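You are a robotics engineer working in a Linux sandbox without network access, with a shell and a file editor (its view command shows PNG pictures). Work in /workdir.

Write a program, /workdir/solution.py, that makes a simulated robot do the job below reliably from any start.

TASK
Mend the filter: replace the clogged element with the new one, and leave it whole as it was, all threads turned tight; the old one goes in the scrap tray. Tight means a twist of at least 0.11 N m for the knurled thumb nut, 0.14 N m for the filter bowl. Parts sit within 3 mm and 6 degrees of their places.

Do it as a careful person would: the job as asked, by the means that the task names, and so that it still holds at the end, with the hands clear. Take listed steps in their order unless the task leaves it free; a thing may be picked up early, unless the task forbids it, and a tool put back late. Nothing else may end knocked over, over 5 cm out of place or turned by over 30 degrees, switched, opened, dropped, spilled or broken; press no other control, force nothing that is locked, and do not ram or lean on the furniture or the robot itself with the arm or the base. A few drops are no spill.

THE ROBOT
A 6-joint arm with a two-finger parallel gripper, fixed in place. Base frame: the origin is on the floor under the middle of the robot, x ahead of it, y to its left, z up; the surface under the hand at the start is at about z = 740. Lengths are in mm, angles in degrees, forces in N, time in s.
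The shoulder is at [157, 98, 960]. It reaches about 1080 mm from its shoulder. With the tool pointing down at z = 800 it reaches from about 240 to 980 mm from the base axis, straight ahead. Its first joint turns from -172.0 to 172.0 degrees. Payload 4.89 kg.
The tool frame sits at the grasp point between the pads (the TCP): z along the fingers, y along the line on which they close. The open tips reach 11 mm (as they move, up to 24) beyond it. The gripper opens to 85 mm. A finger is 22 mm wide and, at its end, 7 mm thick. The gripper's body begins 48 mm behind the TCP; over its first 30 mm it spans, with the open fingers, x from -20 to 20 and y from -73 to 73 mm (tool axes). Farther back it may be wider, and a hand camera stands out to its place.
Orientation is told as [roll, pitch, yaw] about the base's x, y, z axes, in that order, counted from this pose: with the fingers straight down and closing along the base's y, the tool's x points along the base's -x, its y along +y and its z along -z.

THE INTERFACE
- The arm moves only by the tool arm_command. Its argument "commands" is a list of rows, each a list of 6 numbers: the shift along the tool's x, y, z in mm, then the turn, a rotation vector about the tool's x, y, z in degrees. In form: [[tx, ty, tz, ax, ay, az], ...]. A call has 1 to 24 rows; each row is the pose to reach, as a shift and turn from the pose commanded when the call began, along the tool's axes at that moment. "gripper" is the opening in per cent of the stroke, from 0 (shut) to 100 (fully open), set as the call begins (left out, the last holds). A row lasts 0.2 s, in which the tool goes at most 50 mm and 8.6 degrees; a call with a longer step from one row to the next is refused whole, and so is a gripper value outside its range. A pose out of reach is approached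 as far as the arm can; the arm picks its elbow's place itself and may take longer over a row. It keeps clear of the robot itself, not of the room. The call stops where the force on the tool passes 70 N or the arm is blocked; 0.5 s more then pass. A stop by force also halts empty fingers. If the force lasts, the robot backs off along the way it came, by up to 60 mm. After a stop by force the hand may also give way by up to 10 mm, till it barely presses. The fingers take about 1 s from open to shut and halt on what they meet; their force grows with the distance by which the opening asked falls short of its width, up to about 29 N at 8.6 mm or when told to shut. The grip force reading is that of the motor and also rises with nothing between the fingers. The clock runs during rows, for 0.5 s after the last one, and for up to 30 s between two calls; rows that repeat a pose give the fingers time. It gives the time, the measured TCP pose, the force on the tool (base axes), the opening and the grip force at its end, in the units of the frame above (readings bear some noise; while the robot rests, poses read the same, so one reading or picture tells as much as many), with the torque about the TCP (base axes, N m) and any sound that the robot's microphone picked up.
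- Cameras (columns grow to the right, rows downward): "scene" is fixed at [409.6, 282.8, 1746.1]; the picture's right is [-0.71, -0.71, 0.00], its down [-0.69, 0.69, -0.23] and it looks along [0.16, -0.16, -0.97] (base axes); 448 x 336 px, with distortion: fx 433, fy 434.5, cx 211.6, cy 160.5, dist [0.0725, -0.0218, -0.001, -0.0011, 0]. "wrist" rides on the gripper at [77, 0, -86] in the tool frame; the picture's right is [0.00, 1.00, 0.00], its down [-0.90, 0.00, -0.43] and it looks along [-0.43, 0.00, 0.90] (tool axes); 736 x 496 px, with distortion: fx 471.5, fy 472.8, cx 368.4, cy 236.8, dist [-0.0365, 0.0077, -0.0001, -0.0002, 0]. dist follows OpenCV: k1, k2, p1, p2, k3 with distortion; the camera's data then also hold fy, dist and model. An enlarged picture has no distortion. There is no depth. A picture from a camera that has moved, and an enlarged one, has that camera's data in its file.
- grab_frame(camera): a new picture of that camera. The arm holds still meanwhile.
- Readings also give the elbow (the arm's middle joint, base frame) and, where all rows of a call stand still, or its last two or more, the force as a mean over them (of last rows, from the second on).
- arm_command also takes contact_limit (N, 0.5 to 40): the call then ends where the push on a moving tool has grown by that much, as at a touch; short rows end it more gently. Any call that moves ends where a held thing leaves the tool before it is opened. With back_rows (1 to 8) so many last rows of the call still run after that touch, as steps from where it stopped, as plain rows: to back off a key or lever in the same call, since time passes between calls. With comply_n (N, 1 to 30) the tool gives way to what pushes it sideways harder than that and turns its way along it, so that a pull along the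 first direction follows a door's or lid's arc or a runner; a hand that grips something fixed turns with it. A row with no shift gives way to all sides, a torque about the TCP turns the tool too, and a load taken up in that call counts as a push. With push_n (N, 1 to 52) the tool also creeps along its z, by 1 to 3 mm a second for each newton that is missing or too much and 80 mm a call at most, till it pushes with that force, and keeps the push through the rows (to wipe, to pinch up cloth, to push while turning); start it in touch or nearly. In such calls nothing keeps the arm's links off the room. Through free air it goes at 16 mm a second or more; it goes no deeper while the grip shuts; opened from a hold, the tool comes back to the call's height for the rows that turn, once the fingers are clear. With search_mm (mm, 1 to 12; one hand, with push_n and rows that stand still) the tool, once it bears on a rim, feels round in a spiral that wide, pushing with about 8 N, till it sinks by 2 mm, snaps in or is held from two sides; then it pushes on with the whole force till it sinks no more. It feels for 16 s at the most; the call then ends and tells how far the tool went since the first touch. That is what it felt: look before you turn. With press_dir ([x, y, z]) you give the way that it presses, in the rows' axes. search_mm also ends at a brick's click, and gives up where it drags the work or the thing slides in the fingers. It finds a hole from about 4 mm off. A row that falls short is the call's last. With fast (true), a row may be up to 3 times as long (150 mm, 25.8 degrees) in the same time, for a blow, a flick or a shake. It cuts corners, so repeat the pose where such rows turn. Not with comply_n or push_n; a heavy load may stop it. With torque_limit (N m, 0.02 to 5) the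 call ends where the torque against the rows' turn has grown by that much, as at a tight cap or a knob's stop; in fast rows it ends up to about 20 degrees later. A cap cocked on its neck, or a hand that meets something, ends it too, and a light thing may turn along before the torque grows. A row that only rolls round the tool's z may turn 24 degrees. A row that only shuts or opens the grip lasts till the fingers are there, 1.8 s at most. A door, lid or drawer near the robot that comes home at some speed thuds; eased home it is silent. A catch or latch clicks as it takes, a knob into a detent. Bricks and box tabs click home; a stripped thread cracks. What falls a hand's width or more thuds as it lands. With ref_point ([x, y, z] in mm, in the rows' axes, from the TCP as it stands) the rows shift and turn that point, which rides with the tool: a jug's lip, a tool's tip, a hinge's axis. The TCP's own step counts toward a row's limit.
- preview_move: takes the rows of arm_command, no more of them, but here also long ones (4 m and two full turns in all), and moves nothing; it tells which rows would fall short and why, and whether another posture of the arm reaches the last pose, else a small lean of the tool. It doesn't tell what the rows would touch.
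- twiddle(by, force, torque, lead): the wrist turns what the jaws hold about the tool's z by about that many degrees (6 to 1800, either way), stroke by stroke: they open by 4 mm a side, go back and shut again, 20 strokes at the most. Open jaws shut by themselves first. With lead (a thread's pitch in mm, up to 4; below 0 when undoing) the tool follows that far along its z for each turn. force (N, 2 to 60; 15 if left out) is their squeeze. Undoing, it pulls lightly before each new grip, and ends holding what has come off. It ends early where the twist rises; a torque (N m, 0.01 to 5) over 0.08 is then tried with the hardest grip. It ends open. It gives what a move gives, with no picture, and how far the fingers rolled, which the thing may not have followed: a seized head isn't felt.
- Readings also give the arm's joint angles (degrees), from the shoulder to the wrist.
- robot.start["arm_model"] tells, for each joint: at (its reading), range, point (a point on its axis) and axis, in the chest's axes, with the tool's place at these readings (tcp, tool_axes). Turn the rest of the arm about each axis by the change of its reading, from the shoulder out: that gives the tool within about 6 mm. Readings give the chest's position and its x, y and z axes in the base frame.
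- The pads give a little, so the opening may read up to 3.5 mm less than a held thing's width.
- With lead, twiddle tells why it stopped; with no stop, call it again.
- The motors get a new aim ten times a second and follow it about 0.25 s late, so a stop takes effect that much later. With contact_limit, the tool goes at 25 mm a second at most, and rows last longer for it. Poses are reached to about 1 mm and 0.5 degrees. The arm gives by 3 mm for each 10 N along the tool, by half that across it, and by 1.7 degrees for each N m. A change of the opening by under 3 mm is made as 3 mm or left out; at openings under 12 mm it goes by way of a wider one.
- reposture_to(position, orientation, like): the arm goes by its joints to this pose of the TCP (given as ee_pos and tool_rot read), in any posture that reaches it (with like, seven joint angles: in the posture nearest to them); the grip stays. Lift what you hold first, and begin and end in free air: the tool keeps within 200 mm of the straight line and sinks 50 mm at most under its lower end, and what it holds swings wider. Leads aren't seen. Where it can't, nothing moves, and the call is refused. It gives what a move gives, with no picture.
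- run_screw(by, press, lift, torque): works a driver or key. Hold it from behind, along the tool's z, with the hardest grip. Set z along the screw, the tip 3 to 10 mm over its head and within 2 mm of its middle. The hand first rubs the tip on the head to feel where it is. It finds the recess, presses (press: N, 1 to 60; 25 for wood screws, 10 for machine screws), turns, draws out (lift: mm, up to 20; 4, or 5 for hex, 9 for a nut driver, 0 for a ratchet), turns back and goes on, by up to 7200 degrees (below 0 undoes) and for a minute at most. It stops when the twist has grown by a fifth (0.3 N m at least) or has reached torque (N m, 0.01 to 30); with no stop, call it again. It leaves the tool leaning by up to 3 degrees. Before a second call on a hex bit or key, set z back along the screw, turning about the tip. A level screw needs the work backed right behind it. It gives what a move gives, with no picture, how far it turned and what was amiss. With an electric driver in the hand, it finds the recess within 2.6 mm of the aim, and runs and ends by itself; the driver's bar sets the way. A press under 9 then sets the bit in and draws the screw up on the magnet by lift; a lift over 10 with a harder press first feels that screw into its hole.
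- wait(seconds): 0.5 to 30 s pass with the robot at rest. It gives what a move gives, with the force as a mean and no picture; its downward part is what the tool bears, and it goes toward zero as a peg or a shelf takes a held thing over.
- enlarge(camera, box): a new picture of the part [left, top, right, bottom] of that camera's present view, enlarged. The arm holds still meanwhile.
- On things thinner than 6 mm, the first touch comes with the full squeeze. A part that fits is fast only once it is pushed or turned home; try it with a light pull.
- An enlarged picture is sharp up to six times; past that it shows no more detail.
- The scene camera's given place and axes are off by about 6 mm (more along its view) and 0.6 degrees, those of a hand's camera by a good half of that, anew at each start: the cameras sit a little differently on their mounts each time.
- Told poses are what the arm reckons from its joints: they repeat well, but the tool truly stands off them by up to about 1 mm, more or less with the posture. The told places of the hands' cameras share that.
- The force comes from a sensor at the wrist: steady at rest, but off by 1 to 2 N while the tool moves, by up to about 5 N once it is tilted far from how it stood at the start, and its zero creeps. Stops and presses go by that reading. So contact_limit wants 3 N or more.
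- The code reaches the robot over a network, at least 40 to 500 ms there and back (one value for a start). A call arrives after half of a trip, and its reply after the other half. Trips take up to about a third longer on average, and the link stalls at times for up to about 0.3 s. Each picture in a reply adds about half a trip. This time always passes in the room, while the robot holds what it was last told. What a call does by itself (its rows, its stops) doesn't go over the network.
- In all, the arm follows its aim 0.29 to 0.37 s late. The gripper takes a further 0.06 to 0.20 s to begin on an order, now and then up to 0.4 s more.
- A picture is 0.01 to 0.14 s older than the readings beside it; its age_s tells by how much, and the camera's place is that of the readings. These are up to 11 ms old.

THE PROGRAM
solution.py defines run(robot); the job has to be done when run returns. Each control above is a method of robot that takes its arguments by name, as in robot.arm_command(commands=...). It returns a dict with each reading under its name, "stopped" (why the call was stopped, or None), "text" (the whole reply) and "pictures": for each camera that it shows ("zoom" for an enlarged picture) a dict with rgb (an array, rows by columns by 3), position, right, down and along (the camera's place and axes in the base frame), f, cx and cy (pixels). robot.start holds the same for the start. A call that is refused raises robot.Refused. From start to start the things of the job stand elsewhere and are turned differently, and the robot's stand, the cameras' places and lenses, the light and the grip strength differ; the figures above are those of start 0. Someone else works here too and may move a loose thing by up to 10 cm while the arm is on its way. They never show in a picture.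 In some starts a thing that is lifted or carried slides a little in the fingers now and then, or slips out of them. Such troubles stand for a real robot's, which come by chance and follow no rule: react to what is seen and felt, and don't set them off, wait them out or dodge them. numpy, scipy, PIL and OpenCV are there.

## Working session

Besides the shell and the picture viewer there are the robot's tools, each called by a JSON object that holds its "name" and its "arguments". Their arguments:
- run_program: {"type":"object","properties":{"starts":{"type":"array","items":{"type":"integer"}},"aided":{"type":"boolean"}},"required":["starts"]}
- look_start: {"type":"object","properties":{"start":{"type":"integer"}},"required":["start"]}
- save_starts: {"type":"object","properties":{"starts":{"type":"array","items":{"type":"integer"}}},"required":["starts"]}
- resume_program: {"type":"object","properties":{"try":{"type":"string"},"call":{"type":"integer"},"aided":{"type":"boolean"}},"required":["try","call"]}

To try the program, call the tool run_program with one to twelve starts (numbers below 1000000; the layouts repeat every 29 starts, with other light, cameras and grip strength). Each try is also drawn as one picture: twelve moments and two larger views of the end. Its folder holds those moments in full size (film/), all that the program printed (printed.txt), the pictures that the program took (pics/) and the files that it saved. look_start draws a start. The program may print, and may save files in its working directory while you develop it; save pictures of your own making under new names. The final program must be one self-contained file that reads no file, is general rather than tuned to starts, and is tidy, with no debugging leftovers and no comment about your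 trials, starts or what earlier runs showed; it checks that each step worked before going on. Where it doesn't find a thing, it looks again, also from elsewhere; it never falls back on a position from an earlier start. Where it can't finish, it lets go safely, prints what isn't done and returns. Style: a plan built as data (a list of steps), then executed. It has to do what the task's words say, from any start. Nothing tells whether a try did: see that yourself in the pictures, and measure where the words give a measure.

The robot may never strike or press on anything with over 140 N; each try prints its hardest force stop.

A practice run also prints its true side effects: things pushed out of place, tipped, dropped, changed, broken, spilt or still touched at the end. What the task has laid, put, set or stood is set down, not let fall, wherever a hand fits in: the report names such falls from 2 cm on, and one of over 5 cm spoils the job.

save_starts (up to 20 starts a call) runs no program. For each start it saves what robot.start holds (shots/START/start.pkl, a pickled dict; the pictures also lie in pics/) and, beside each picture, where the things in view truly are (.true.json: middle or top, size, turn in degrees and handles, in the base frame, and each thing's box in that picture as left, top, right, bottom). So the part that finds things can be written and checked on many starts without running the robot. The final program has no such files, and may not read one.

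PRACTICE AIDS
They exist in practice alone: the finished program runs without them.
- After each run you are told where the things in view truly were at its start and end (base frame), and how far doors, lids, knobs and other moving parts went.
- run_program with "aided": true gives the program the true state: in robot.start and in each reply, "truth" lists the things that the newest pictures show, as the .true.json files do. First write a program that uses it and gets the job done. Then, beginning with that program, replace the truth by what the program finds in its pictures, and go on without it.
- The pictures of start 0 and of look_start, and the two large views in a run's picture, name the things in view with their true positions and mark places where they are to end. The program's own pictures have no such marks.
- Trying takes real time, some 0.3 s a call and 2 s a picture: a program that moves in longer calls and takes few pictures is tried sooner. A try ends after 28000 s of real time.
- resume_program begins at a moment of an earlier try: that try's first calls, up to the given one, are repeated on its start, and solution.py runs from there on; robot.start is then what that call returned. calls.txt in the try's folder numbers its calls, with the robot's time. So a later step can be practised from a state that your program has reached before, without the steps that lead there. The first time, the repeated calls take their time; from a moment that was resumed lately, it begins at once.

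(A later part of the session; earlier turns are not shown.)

{"name": "run_program", "arguments": {"starts": [150,151,152,153,154,155,156,157,158,159,160,161], "aided": true}}

```text
start 150: the program ran to its end; ended at 698 s after 314 calls; force stops 0; side effects: none; picture: runs/032_start150/film.png
truly, at the start (base frame, mm): filter head middle [668.0, 212.0, 796.0], turned -82.0 degrees; new element middle [597.0, 441.0, 773.0], turned -169.0 degrees; filter bowl middle [668.0, 212.0, 833.0], turned -82.0 degrees; bowl guard middle [668.0, 212.0, 828.0], turned -82.0 degrees; scrap tray top [601.0, 51.0, 744.0], turned -105.0 degrees; scrap tray middle [601.0, 51.0, 752.0], turned -105.0 degrees
truly, at the end (base frame, mm): filter head middle [667.0, 212.0, 796.0], turned -82.0 degrees; knurled thumb nut middle [667.0, 212.0, 851.0], turned -10.0 degrees; filter bowl middle [667.0, 212.0, 833.0], turned 161.0 degrees; bowl guard middle [667.0, 212.0, 828.0], turned -82.0 degrees; clogged element middle [601.0, 51.0, 763.0], turned -82.0 degrees; scrap tray top [601.0, 51.0, 744.0], turned -105.0 degrees; scrap tray middle [601.0, 51.0, 752.0], turned -105.0 degrees
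The filter is mended.

start 151: the program ran to its end; ended at 686 s after 333 calls; force stops 0; side effects: none; picture: runs/032_start151/film.png
truly, at the start (base frame, mm): filter head middle [746.0, 55.0, 796.0], turned -34.0 degrees; new element middle [690.0, 359.0, 773.0], turned 17.0 degrees; filter bowl middle [746.0, 55.0, 833.0], turned -34.0 degrees; bowl guard middle [746.0, 55.0, 828.0], turned -34.0 degrees; scrap tray top [710.0, -106.0, 744.0], turned -95.0 degrees; filter service board middle [740.0, 342.0, 747.0], turned -90.0 degrees
truly, at the end (base frame, mm): filter head middle [746.0, 54.0, 796.0], turned -34.0 degrees; knurled thumb nut middle [746.0, 54.0, 851.0], turned 38.0 degrees; filter bowl middle [746.0, 54.0, 833.0], turned -152.0 degrees; bowl guard middle [746.0, 54.0, 828.0], turned -34.0 degrees; clogged element middle [709.0, -113.0, 763.0], turned -34.0 degrees; scrap tray top [710.0, -106.0, 744.0], turned -95.0 degrees; scrap tray middle [710.0, -106.0, 752.0], turned -95.0 degrees
The filter is mended.

start 152: the program ran to its end; ended at 717 s after 336 calls; force stops 0; side effects: none; picture: runs/032_start152/film.png
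truly, at the start (base frame, mm): filter head middle [704.0, 112.0, 796.0], turned -118.0 degrees; new element middle [614.0, 310.0, 773.0], turned 46.0 degrees; filter bowl middle [704.0, 112.0, 833.0], turned -118.0 degrees; bowl guard middle [704.0, 112.0, 828.0], turned -118.0 degrees; scrap tray top [678.0, -65.0, 744.0], turned -84.0 degrees; filter service board middle [639.0, 348.0, 747.0], turned -73.0 degrees
truly, at the end (base frame, mm): filter head middle [704.0, 113.0, 796.0], turned -119.0 degrees; knurled thumb nut middle [704.0, 113.0, 851.0], turned -36.0 degrees; filter bowl middle [704.0, 113.0, 833.0], turned 124.0 degrees; bowl guard middle [704.0, 113.0, 828.0], turned -119.0 degrees; clogged element middle [677.0, -65.0, 763.0], turned -118.0 degrees; scrap tray top [678.0, -65.0, 744.0], turned -84.0 degrees; scrap tray middle [678.0, -65.0, 752.0], turned -84.0 degrees; air filter leaflet middle [929.0, 128.0, 873.0], turned -98.0 degrees
The filter is mended.

start 153: the program ran to its end; ended at 689 s after 329 calls; force stops 0; side effects: none; picture: runs/032_start153/film.png
truly, at the start (base frame, mm): filter head middle [646.0, 186.0, 796.0], turned -116.0 degrees; new element middle [616.0, 361.0, 773.0], turned 171.0 degrees; baffle disc middle [646.0, 186.0, 839.0], turned -116.0 degrees; filter bowl middle [646.0, 186.0, 833.0], turned -116.0 degrees; bowl guard middle [646.0, 186.0, 828.0], turned -116.0 degrees; clogged element middle [646.0, 186.0, 815.0], turned -116.0 degrees; scrap tray top [574.0, 6.0, 744.0], turned -55.0 degrees; filter service board middle [586.0, 426.0, 747.0], turned -77.0 degrees
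truly, at the end (base frame, mm): filter head middle [646.0, 187.0, 796.0], turned -116.0 degrees; new element middle [646.0, 187.0, 815.0], turned -149.0 degrees; knurled thumb nut middle [646.0, 187.0, 851.0], turned -42.0 degrees; filter bowl middle [646.0, 187.0, 833.0], turned 128.0 degrees; bowl guard middle [646.0, 187.0, 828.0], turned -116.0 degrees; clogged element middle [573.0, 6.0, 763.0], turned -116.0 degrees; scrap tray top [574.0, 6.0, 744.0], turned -55.0 degrees; scrap tray middle [574.0, 6.0, 752.0], turned -55.0 degrees
The filter is mended.

start 154: the program ran to its end; ended at 792 s after 340 calls; force stops 0; side effects: none; picture: runs/032_start154/film.png
truly, at the start (base frame, mm): filter head middle [664.0, 225.0, 796.0], turned -78.0 degrees; new element middle [665.0, 405.0, 754.0], turned -170.0 degrees; filter bowl middle [664.0, 225.0, 833.0], turned -78.0 degrees; bowl guard middle [664.0, 225.0, 828.0], turned -78.0 degrees; clogged element middle [664.0, 225.0, 815.0], turned -78.0 degrees; scrap tray top [673.0, 47.0, 744.0], turned -75.0 degrees; scrap tray middle [673.0, 47.0, 752.0], turned -75.0 degrees
truly, at the end (base frame, mm): filter head middle [664.0, 224.0, 796.0], turned -79.0 degrees; knurled thumb nut middle [664.0, 224.0, 851.0], turned -6.0 degrees; filter bowl middle [664.0, 224.0, 833.0], turned 147.0 degrees; bowl guard middle [664.0, 224.0, 828.0], turned -83.0 degrees; clogged element middle [673.0, 47.0, 763.0], turned -79.0 degrees; scrap tray top [673.0, 47.0, 744.0], turned -75.0 degrees; scrap tray middle [673.0, 47.0, 752.0], turned -75.0 degrees
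The filter is mended.

start 155: the program ran to its end; ended at 830 s after 345 calls; force stops 0; side effects: none; picture: runs/032_start155/film.png
truly, at the start (base frame, mm): filter head middle [764.0, 271.0, 796.0], turned -113.0 degrees; new element middle [719.0, 577.0, 773.0], turned 86.0 degrees; filter bowl middle [764.0, 271.0, 833.0], turned -113.0 degrees; bowl guard middle [764.0, 271.0, 828.0], turned -113.0 degrees; clogged element middle [764.0, 271.0, 815.0], turned -113.0 degrees; scrap tray top [697.0, 105.0, 744.0], turned -74.0 degrees; scrap tray middle [697.0, 105.0, 752.0], turned -74.0 degrees
truly, at the end (base frame, mm): filter head middle [764.0, 270.0, 796.0], turned -114.0 degrees; new element middle [764.0, 270.0, 815.0], turned -153.0 degrees; filter bowl middle [764.0, 270.0, 833.0], turned 133.0 degrees; bowl guard middle [764.0, 270.0, 828.0], turned -113.0 degrees; clogged element middle [697.0, 106.0, 763.0], turned -113.0 degrees; scrap tray top [697.0, 105.0, 744.0], turned -74.0 degrees; scrap tray middle [697.0, 105.0, 752.0], turned -74.0 degrees
stand the new element ready: the new element is no longer where it was
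The filter is mended.

start 156: the program ran to its end; ended at 697 s after 337 calls; force stops 0; side effects: none; picture: runs/032_start156/film.png
truly, at the start (base frame, mm): filter head middle [801.0, 146.0, 796.0], turned -105.0 degrees; new element middle [745.0, 322.0, 773.0], turned -135.0 degrees; baffle disc middle [801.0, 146.0, 839.0], turned -105.0 degrees; filter bowl middle [801.0, 146.0, 833.0], turned -105.0 degrees; bowl guard middle [801.0, 146.0, 828.0], turned -105.0 degrees; clogged element middle [801.0, 146.0, 815.0], turned -105.0 degrees; scrap tray top [745.0, -52.0, 744.0], turned -115.0 degrees
truly, at the end (base frame, mm): filter head middle [801.0, 146.0, 796.0], turned -105.0 degrees; filter bowl middle [801.0, 146.0, 833.0], turned 141.0 degrees; bowl guard middle [801.0, 146.0, 828.0], turned -106.0 degrees; clogged element middle [744.0, -52.0, 763.0], turned -105.0 degrees; scrap tray top [745.0, -52.0, 744.0], turned -115.0 degrees; scrap tray middle [745.0, -52.0, 752.0], turned -115.0 degrees
The filter is mended.

start 157: the program ran to its end; ended at 672 s after 308 calls; force stops 0; side effects: none; picture: runs/032_start157/film.png
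truly, at the start (base frame, mm): filter head middle [705.0, 353.0, 796.0], turned -84.0 degrees; new element middle [676.0, 509.0, 773.0], turned 32.0 degrees; filter bowl middle [705.0, 353.0, 833.0], turned -84.0 degrees; bowl guard middle [705.0, 353.0, 828.0], turned -84.0 degrees; scrap tray top [651.0, 100.0, 744.0], turned -54.0 degrees; scrap tray middle [651.0, 100.0, 752.0], turned -54.0 degrees
truly, at the end (base frame, mm): filter head middle [705.0, 353.0, 796.0], turned -85.0 degrees; new element middle [706.0, 353.0, 815.0], turned 32.0 degrees; filter bowl middle [705.0, 353.0, 833.0], turned 166.0 degrees; bowl guard middle [705.0, 353.0, 828.0], turned -85.0 degrees; clogged element middle [650.0, 100.0, 763.0], turned -84.0 degrees; scrap tray top [651.0, 100.0, 744.0], turned -54.0 degrees; scrap tray middle [651.0, 100.0, 752.0], turned -54.0 degrees
The filter is mended.

start 158: the program ran to its end; ended at 911 s after 433 calls; force stops 0; side effects: filter bowl is still touched; picture: runs/032_start158/film.png
truly, at the start (base frame, mm): filter head middle [760.0, 70.0, 796.0], turned -156.0 degrees; new element middle [769.0, 242.0, 754.0], turned 59.0 degrees; baffle disc middle [760.0, 70.0, 839.0], turned -156.0 degrees; filter bowl middle [760.0, 70.0, 833.0], turned -156.0 degrees; bowl guard middle [760.0, 70.0, 828.0], turned -156.0 degrees; clogged element middle [760.0, 70.0, 815.0], turned -156.0 degrees; scrap tray top [667.0, -82.0, 744.0], turned -101.0 degrees
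truly, at the end (base frame, mm): filter head middle [760.0, 69.0, 796.0], turned -156.0 degrees; new element middle [760.0, 69.0, 815.0], turned 172.0 degrees; baffle disc middle [760.0, 70.0, 839.0], turned -156.0 degrees; knurled thumb nut middle [760.0, 69.0, 851.0], turned -46.0 degrees; filter bowl middle [762.0, -337.0, 768.0], turned -133.0 degrees; bowl guard middle [778.0, 411.0, 794.0], turned -156.0 degrees; clogged element middle [666.0, -83.0, 763.0], turned -156.0 degrees; scrap tray top [667.0, -82.0, 744.0], turned -101.0 degrees; scrap tray middle [667.0, -82.0, 752.0], turned -101.0 degrees
unscrew the thumb nut: it slipped out of the fingers
unscrew the thumb nut: the hand met something on its way to the thumb nut
screw the bowl tight: it slipped out of the fingers
screw the bowl tight: the filter bowl finds nothing to rest on
screw the bowl tight: the filter bowl finds nothing to rest on
screw the bowl tight: the filter bowl finds nothing to rest on
screw the bowl tight: the filter bowl finds nothing to rest on
screw the bowl tight: the filter bowl finds nothing to rest on
screw the bowl tight: the filter bowl finds nothing to rest on
screw the bowl tight: the filter bowl finds nothing to rest on
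screw the bowl tight: the filter bowl finds nothing to rest on
let go safely: the filter bowl finds nothing to rest on
let go safely: the filter bowl finds nothing to rest on
let go safely: the filter bowl finds nothing to rest on
let go safely: the filter bowl finds nothing to rest on
let go safely: the filter bowl finds nothing to rest on
let go safely: the filter bowl finds nothing to rest on
let go safely: the filter bowl finds nothing to rest on
let go safely: the filter bowl finds nothing to rest on
let go safely: the filter bowl finds nothing to rest on
Not done: screw the bowl tight; push the guard home; take the hand away

start 159: the program ran to its end; ended at 690 s after 330 calls; force stops 0; side effects: none; picture: runs/032_start159/film.png
truly, at the start (base frame, mm): filter head middle [547.0, 214.0, 796.0], turned -102.0 degrees; new element middle [658.0, 360.0, 773.0], turned 148.0 degrees; knurled thumb nut middle [547.0, 214.0, 851.0], turned -102.0 degrees; filter bowl middle [547.0, 214.0, 833.0], turned -102.0 degrees; bowl guard middle [547.0, 214.0, 828.0], turned -102.0 degrees; clogged element middle [547.0, 214.0, 815.0], turned -102.0 degrees; scrap tray top [593.0, 6.0, 744.0], turned -92.0 degrees; scrap tray middle [593.0, 6.0, 752.0], turned -92.0 degrees; filter service board middle [624.0, 438.0, 747.0], turned -104.0 degrees; air filter leaflet middle [898.0, 165.0, 873.0], turned -81.0 degrees
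truly, at the end (base frame, mm): filter head middle [547.0, 214.0, 796.0], turned -102.0 degrees; new element middle [547.0, 214.0, 815.0], turned 108.0 degrees; knurled thumb nut middle [547.0, 214.0, 851.0], turned -31.0 degrees; filter bowl middle [547.0, 214.0, 833.0], turned 146.0 degrees; bowl guard middle [547.0, 214.0, 828.0], turned -102.0 degrees; clogged element middle [593.0, 6.0, 763.0], turned -102.0 degrees; scrap tray top [593.0, 6.0, 744.0], turned -92.0 degrees; scrap tray middle [593.0, 6.0, 752.0], turned -92.0 degrees; air filter leaflet middle [898.0, 165.0, 873.0], turned -81.0 degrees
The filter is mended.

start 160: the program ran to its end; ended at 650 s after 315 calls; force stops 0; side effects: none; picture: runs/032_start160/film.png
truly, at the start (base frame, mm): filter head middle [698.0, 205.0, 796.0], turned -145.0 degrees; new element middle [737.0, 415.0, 759.0], turned 25.0 degrees; filter bowl middle [698.0, 205.0, 833.0], turned -145.0 degrees; bowl guard middle [698.0, 205.0, 828.0], turned -145.0 degrees; clogged element middle [698.0, 205.0, 815.0], turned -145.0 degrees; scrap tray top [640.0, 45.0, 744.0], turned -90.0 degrees; scrap tray middle [640.0, 45.0, 752.0], turned -90.0 degrees
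truly, at the end (base frame, mm): filter head middle [697.0, 205.0, 796.0], turned -145.0 degrees; new element middle [698.0, 205.0, 815.0], turned 84.0 degrees; knurled thumb nut middle [697.0, 205.0, 851.0], turned -72.0 degrees; filter bowl middle [697.0, 205.0, 833.0], turned 101.0 degrees; bowl guard middle [697.0, 205.0, 828.0], turned -145.0 degrees; clogged element middle [640.0, 45.0, 763.0], turned -144.0 degrees; scrap tray top [640.0, 45.0, 744.0], turned -90.0 degrees; scrap tray middle [640.0, 45.0, 752.0], turned -90.0 degrees
The filter is mended.

start 161: the program ran to its end; ended at 779 s after 338 calls; force stops 0; side effects: none; picture: runs/032_start161/film.png
truly, at the start (base frame, mm): filter head middle [732.0, 244.0, 796.0], turned -74.0 degrees; new element middle [717.0, 379.0, 754.0], turned -16.0 degrees; filter bowl middle [732.0, 244.0, 833.0], turned -74.0 degrees; bowl guard middle [732.0, 244.0, 828.0], turned -74.0 degrees; scrap tray top [661.0, 66.0, 744.0], turned -101.0 degrees
truly, at the end (base frame, mm): filter head middle [731.0, 244.0, 796.0], turned -74.0 degrees; new element middle [731.0, 244.0, 815.0], turned 93.0 degrees; filter bowl middle [731.0, 244.0, 833.0], turned 164.0 degrees; bowl guard middle [731.0, 244.0, 828.0], turned -74.0 degrees; clogged element middle [661.0, 66.0, 763.0], turned -74.0 degrees; scrap tray top [661.0, 66.0, 744.0], turned -101.0 degrees; scrap tray middle [661.0, 66.0, 752.0], turned -101.0 degrees
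The filter is mended.
```

```bash
cd /workdir; grep -n "=====\|^ *!" runs/032_start158/log.txt | head -80; wc -l dev/p*.py
```

```text
7: ===== look over the bench at call 0 cpu 1 mount [0. 0. 0. 0. 0. 0.]
22: ===== measure the filter at call 4 cpu 4 mount [0. 0. 0. 0. 0. 0.]
36: ===== stand the new element ready at call 13 cpu 5 mount [-0.52  0.55 -5.64 -0.35 -0.07 -0.01]
77: ===== pull off the guard at call 34 cpu 6 mount [-0.52  0.55 -5.64 -0.35 -0.07 -0.01]
112: ===== unscrew the bowl at call 53 cpu 7 mount [-0.52  0.55 -5.64 -0.35 -0.07 -0.01]
175: ===== unscrew the thumb nut at call 89 cpu 8 mount [-0.52  0.55 -5.64 -0.35 -0.07 -0.01]
249:   ! carry Slipped('it slipped out of the fingers')
250:  ! set_down Slipped('it slipped out of the fingers')
283:  ! pick_up Trouble('the hand met something on its way to the thumb nut')
348: ===== lift off the baffle at call 177 cpu 13 mount [-0.52  0.55 -5.64 -0.35 -0.07 -0.01]
388: ===== put the clogged element in the scrap tray at call 195 cpu 15 mount [-0.52  0.55 -5.64 -0.35 -0.07 -0.01]
425: ===== fit the new element at call 215 cpu 16 mount [-0.52  0.55 -5.64 -0.35 -0.07 -0.01]
474: ===== fit the baffle at call 236 cpu 17 mount [-0.52  0.55 -5.64 -0.35 -0.07 -0.01]
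529: ===== screw the thumb nut tight at call 260 cpu 19 mount [-0.52  0.55 -5.64 -0.35 -0.07 -0.01]
614: ===== screw the bowl tight at call 307 cpu 20 mount [-0.52  0.55 -5.64 -0.35 -0.07 -0.01]
635:   ! carry Slipped('it slipped out of the fingers')
636:  ! offer Slipped('it slipped out of the fingers')
686:  ! lay_down Trouble('the filter bowl finds nothing to rest on')
701:  ! lay_down Trouble('the filter bowl finds nothing to rest on')
716:  ! lay_down Trouble('the filter bowl finds nothing to rest on')
731:  ! lay_down Trouble('the filter bowl finds nothing to rest on')
746:  ! lay_down Trouble('the filter bowl finds nothing to rest on')
761:  ! lay_down Trouble('the filter bowl finds nothing to rest on')
776:  ! lay_down Trouble('the filter bowl finds nothing to rest on')
791:  ! lay_down Trouble('the filter bowl finds nothing to rest on')
792: ===== let go safely at call 380 cpu 27 mount [-0.52  0.55 -5.64 -0.35 -0.07 -0.01]
804:  ! lay_down Trouble('the filter bowl finds nothing to rest on')
819:  ! lay_down Trouble('the filter bowl finds nothing to rest on')
834:  ! lay_down Trouble('the filter bowl finds nothing to rest on')
850:  ! lay_down Trouble('the filter bowl finds nothing to rest on')
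866:  ! lay_down Trouble('the filter bowl finds nothing to rest on')
881:  ! lay_down Trouble('the filter bowl finds nothing to rest on')
896:  ! lay_down Trouble('the filter bowl finds nothing to rest on')
911:  ! lay_down Trouble('the filter bowl finds nothing to rest on')
926:  ! lay_down Trouble('the filter bowl finds nothing to rest on')
  100 dev/p0_head.py
  187 dev/p1_arm.py
  203 dev/p2_shapes.py
  196 dev/p3_vision.py
  216 dev/p4_bench.py
  636 dev/p5_job.py
   46 dev/p6_plan.py
 1584 total
```

```bash
cd /workdir/dev; cat p0_head.py p1_arm.py
```

```text
"""Replace the clogged element of a bowl filter.

The filter comes apart from the top (guard, bowl, thumb nut, baffle, element) onto its
service board, and goes together again the other way round. Things are found by colour in
the hand camera's pictures and measured by laying the edges of simple solids over them.
PLAN, at the end, lists the steps. Lengths are in mm, angles in degrees.
"""
import itertools
from dataclasses import dataclass, field, replace

import cv2
import numpy as np
from scipy.spatial import ConvexHull
from scipy.spatial.transform import Rotation

TABLE = 740.0
UP = np.array([0.0, 0.0, 1.0])
TOOL_DOWN = np.diag([-1.0, 1.0, -1.0])


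class Trouble(Exception):
    """A step did not work out."""


class Slipped(Trouble):
    """The part in the hand is no longer there."""


# ---------------------------------------------------------------- geometry

def turn(axes, degrees):
    return Rotation.from_euler(axes, degrees, degrees=True).as_matrix()


def spin(vector):
    return Rotation.from_rotvec(vector).as_matrix()


def tool_axes(yaw, pitch=0.0):
    """Tool axes for a heading and a lean; a lean below zero lowers the hand camera."""
    return turn("yz", [pitch, yaw]) @ TOOL_DOWN


def at_height(point, z):
    return np.array([point[0], point[1], z], float)


def flat_distance(a, b):
    return float(np.hypot(a[0] - b[0], a[1] - b[1]))


def heading(vector):
    return float(np.degrees(np.arctan2(vector[1], vector[0])))


def wrap(angle):
    return (angle + 180.0) % 360.0 - 180.0


def unit(vector):
    return vector / np.maximum(np.linalg.norm(vector, axis=-1, keepdims=True), 1e-9)


def grid(*ranges):
    return np.array(list(itertools.product(*ranges)), float)


def steps_within(reach, step):
    return step * np.arange(-(reach // step), reach // step + 1)


@dataclass
class Pose:
    origin: np.ndarray
    axes: np.ndarray = field(default_factory=lambda: np.eye(3))

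    def __call__(self, points):
        return self.origin + np.asarray(points, float) @ self.axes.T

    def __matmul__(self, other):
        return Pose(self(other.origin), self.axes @ other.axes)

    def local(self, points):
        return (np.asarray(points, float) - self.origin) @ self.axes

    @property
    def inverse(self):
        return Pose(-self.origin @ self.axes, self.axes.T)

    @property
    def axis(self):
        return self.axes[:, 2]

    @property
    def tilt(self):
        return float(np.degrees(np.arccos(np.clip(self.axes[2, 2], -1, 1))))

    @property
    def stands(self):
        return self.tilt < 25


# ---------------------------------------------------------------- the arm

STROKE = 85.0
GIVE = np.array([0.15, 0.15, 0.3])          # mm per newton, tool axes
MAX_ROWS = 24
EMPTY_STEP, CARRYING_STEP = 40.0, 15.0      # mm a row
WRIST_END = 160.0                           # how far the last joint is rolled either way
SWING_CENTRE = np.array([60.0, 0.0, 960.0])
WRIST_LINKS = (133.5, 100.0, 242.0)         # from the forearm to the TCP: sideways, onward, along the tool
ARM_REACH = 811.0                           # upper arm and forearm, nearly stretched


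def tip_reach(opening):
    """How far the fingertips stand beyond the TCP."""
    return float(np.interp(opening, [0, 22, 28, 36, 46, 56, 70, 85],
                           [23.8, 24.1, 23.7, 23.0, 21.7, 19.8, 16.3, 11.0]))


def finger_boxes(opening):
    """The fingers and their links as boxes in the tool frame: the ranges of x, y and z."""
    tip, half = tip_reach(opening), opening / 2
    return [((-x, x), (side * inner, side * outer), (back, front))
            for side in (-1, 1)
            for x, inner, outer, back, front in ((11, half, half + 8, tip - 19, tip),
                                                 (11, half, half + 15, tip - 38, tip - 19),
                                                 (18, half, half + 27, tip - 52, tip - 38),
                                                 (20, half + 4, min(half + 42, 73), -48, tip - 52))]


def hand_points(opening):
    """Points that fill the fingers, the gripper's body, its camera and the wrist, in the tool frame."""
    half = min(opening / 2 + 42, 73)
    boxes = finger_boxes(opening) + [((-20, 20), (-half, half), (-78, -48)), ((-38, 38), (-38, 38), (-150, -78)),
                                     ((55, 98), (-30, 30), (-110, -72)), ((-50, 50), (-50, 50), (-290, -150))]
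    return np.vstack([grid(*(np.linspace(a, b, 2 + int(abs(b - a) / (8 if box[2][1] > -48 else 20))) for a, b in box))
                      for box in boxes])


def spare_reach(hand):
    """How much farther the arm could stretch than it has to for this pose."""
    sideways, onward, along = WRIST_LINKS
    wrist = hand([0, 0, -along]) - SWING_CENTRE
    swing = np.arctan2(wrist[1], wrist[0]) - np.arcsin(sideways / max(np.hypot(*wrist[:2]), sideways))
    side = np.array([-np.sin(swing), np.cos(swing), 0.0])
    return ARM_REACH - float(np.linalg.norm(wrist - sideways * side - onward * unit(np.cross(hand.axis, side))))


@dataclass
class Aim:
    """A pose of the tool, as the moves take it."""
    point: np.ndarray
    yaw: float = 0.0
    pitch: float = 0.0

    @property
    def hand(self):
        return Pose(self.point, tool_axes(self.yaw, self.pitch))

    def at(self, z):
        return replace(self, point=at_height(self.point, z))

    def raised(self, rise):
        return self.at(self.point[2] + rise)

    def unlikeness(self, other):
        """Millimetres and degrees by which two poses differ, added up."""
        turns = abs(wrap(self.yaw - other.yaw)) + abs(self.pitch - other.pitch)
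        return float(np.linalg.norm(self.point - other.point)) + turns

    def way_to(self, goal, step):
        """The poses on the straight way to another, one for each row, at most `step` mm apart."""
        shift, swing, lean = goal.point - self.point, goal.yaw - self.yaw, goal.pitch - self.pitch
        count = int(np.ceil(max(np.linalg.norm(shift) / step, np.hypot(swing, lean) / 7.6, 1)))
        return [Aim(self.point + share * shift, self.yaw + share * swing, self.pitch + share * lean)
                for share in np.arange(1, count + 1) / count]

    def within_reach(self):
        """The same pose, drawn toward the robot if it has to be."""
        aim, inward = self, unit(at_height(SWING_CENTRE - self.point, 0))
        for _ in range(3):
            aim = replace(aim, point=aim.point + max(0.0, -spare_reach(aim.hand)) * inward)
        return aim


class Arm:
    """Absolute moves on top of arm_command, which takes steps from the commanded pose."""

    def __init__(self, robot):
        self.robot = robot
        self.reading = robot.start
        self.held_width = None
        self.tare()
        self.commanded = self.hand

    @property
    def hand(self):
        return Pose(np.array(self.reading["ee_pos"], float), turn("xyz", self.reading["tool_rot"]) @ TOOL_DOWN)

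    @property
    def opening(self):
        return self.reading["gripper_width"]

    @property
    def raw_force(self):
        return np.array(self.reading.get("mean force", self.reading["contact_force"]), float)

    @property
    def force(self):
        return self.raw_force - self.zero

    @property
    def twist(self):
        return self.reading["torque"][2]

    @property
    def wrist(self):
        return self.reading["joint angles"][-1]

    @property
    def aim(self):
        """The commanded pose; its heading counts on past half a turn, as the wrist joint does."""
        rough = self.reading["joint angles"][0] - self.wrist
        yaw = rough + wrap(heading(self.commanded.axes[:, 1]) - 90.0 - rough)
        along = turn("z", -yaw) @ self.commanded.axis
        return Aim(self.commanded.origin, yaw, float(np.degrees(np.arctan2(-along[0], -along[2]))))

    def yaw_for_wrist(self, point, wrist):
        """About which heading the tool has at `point` when the wrist joint stands at this angle."""
        swing = wrap(heading(point - SWING_CENTRE) - heading(self.hand.origin - SWING_CENTRE))
        return self.reading["joint angles"][0] + swing - wrist

    def tare(self):
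        self.zero = self.raw_force

    def send(self, rows, opening=None, **options):
        """Run rows and keep track of the commanded pose. True if something stopped them."""
        if opening is not None:
            options["gripper"] = float(np.clip(100.0 * opening / STROKE, 0, 100))
            self.held_width = None if opening else self.held_width
        rows = np.array(rows, float)
        self.reading = self.robot.arm_command(commands=rows.tolist(), **options)
        stopped, hand = self.reading["stopped"], self.hand
        asked = self.commanded @ Pose(rows[-1, :3], spin(np.radians(rows[-1, 3:])))
        load = self.force @ hand.axes
        loaded = np.linalg.norm(load) > 1.5 and hand.axis[2] < -0.99
        felt = hand(-GIVE * load * loaded)
        trust = 1.0 if stopped or "push_n" in options or np.linalg.norm(felt - asked.origin) > 3 else 0.5
        lag = Rotation.from_matrix(asked.axes.T @ hand.axes).as_rotvec()
        self.commanded = Pose(asked.origin + trust * (felt - asked.origin), asked.axes @ spin(trust * lag))
        if self.held_width and (self.opening < self.held_width - 6.0 or "left the tool" in (stopped or "")):
            self.held_width = None
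            raise Slipped("it slipped out of the fingers")
        return bool(stopped)

    def follow(self, way, **options):
        """Go through poses, each as nearly as the reach allows. True if something stopped it."""
        for done in range(0, len(way), MAX_ROWS):
            rows = [self.commanded.inverse @ aim.within_reach().hand for aim in way[done:done + MAX_ROWS]]
            rows = [[*row.origin, *Rotation.from_matrix(row.axes).as_rotvec(degrees=True)] for row in rows]
            if self.send(rows, **options):
                return True
        return False

    def move(self, goal, step=None, rest=0, **options):
        """Go straight to a pose, in rows of `step` mm, and stay for `rest` rows. True if something stopped it."""
        step = step or (CARRYING_STEP if self.held_width else EMPTY_STEP)
        return self.follow(self.aim.way_to(goal, step) + [goal] * rest, **options)

    def wriggle(self):
        """Press lightly downward and feel round till what is held sinks off the rim on which it bears."""
        self.send([[0] * 6] * 2, push_n=4.0, search_mm=3.0, press_dir=(-UP @ self.commanded.axes).tolist())

    def grip(self, opening):
        self.send([[0] * 6], opening=opening)

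    def roll(self, degrees, lead=0.0, step=23.0, about=(0.0, 0.0), **options):
        """Turn about a line along the tool (above zero: anticlockwise from above), as on a thread."""
        about = at_height(about, 0)
        count = int(np.ceil(max(abs(degrees) / step, 1)))
        for done in range(0, count, MAX_ROWS - 1):
            angles = degrees / count * np.arange(1, min(count - done, MAX_ROWS - 1) + 1)
            rows = [[*(about - turn("z", -angle) @ about - lead * angle / 360 * UP), 0, 0, -angle] for angle in angles]
            if self.send([[0] * 6] * ("opening" in options and not done) + rows, **options):
                return True
        return False
```

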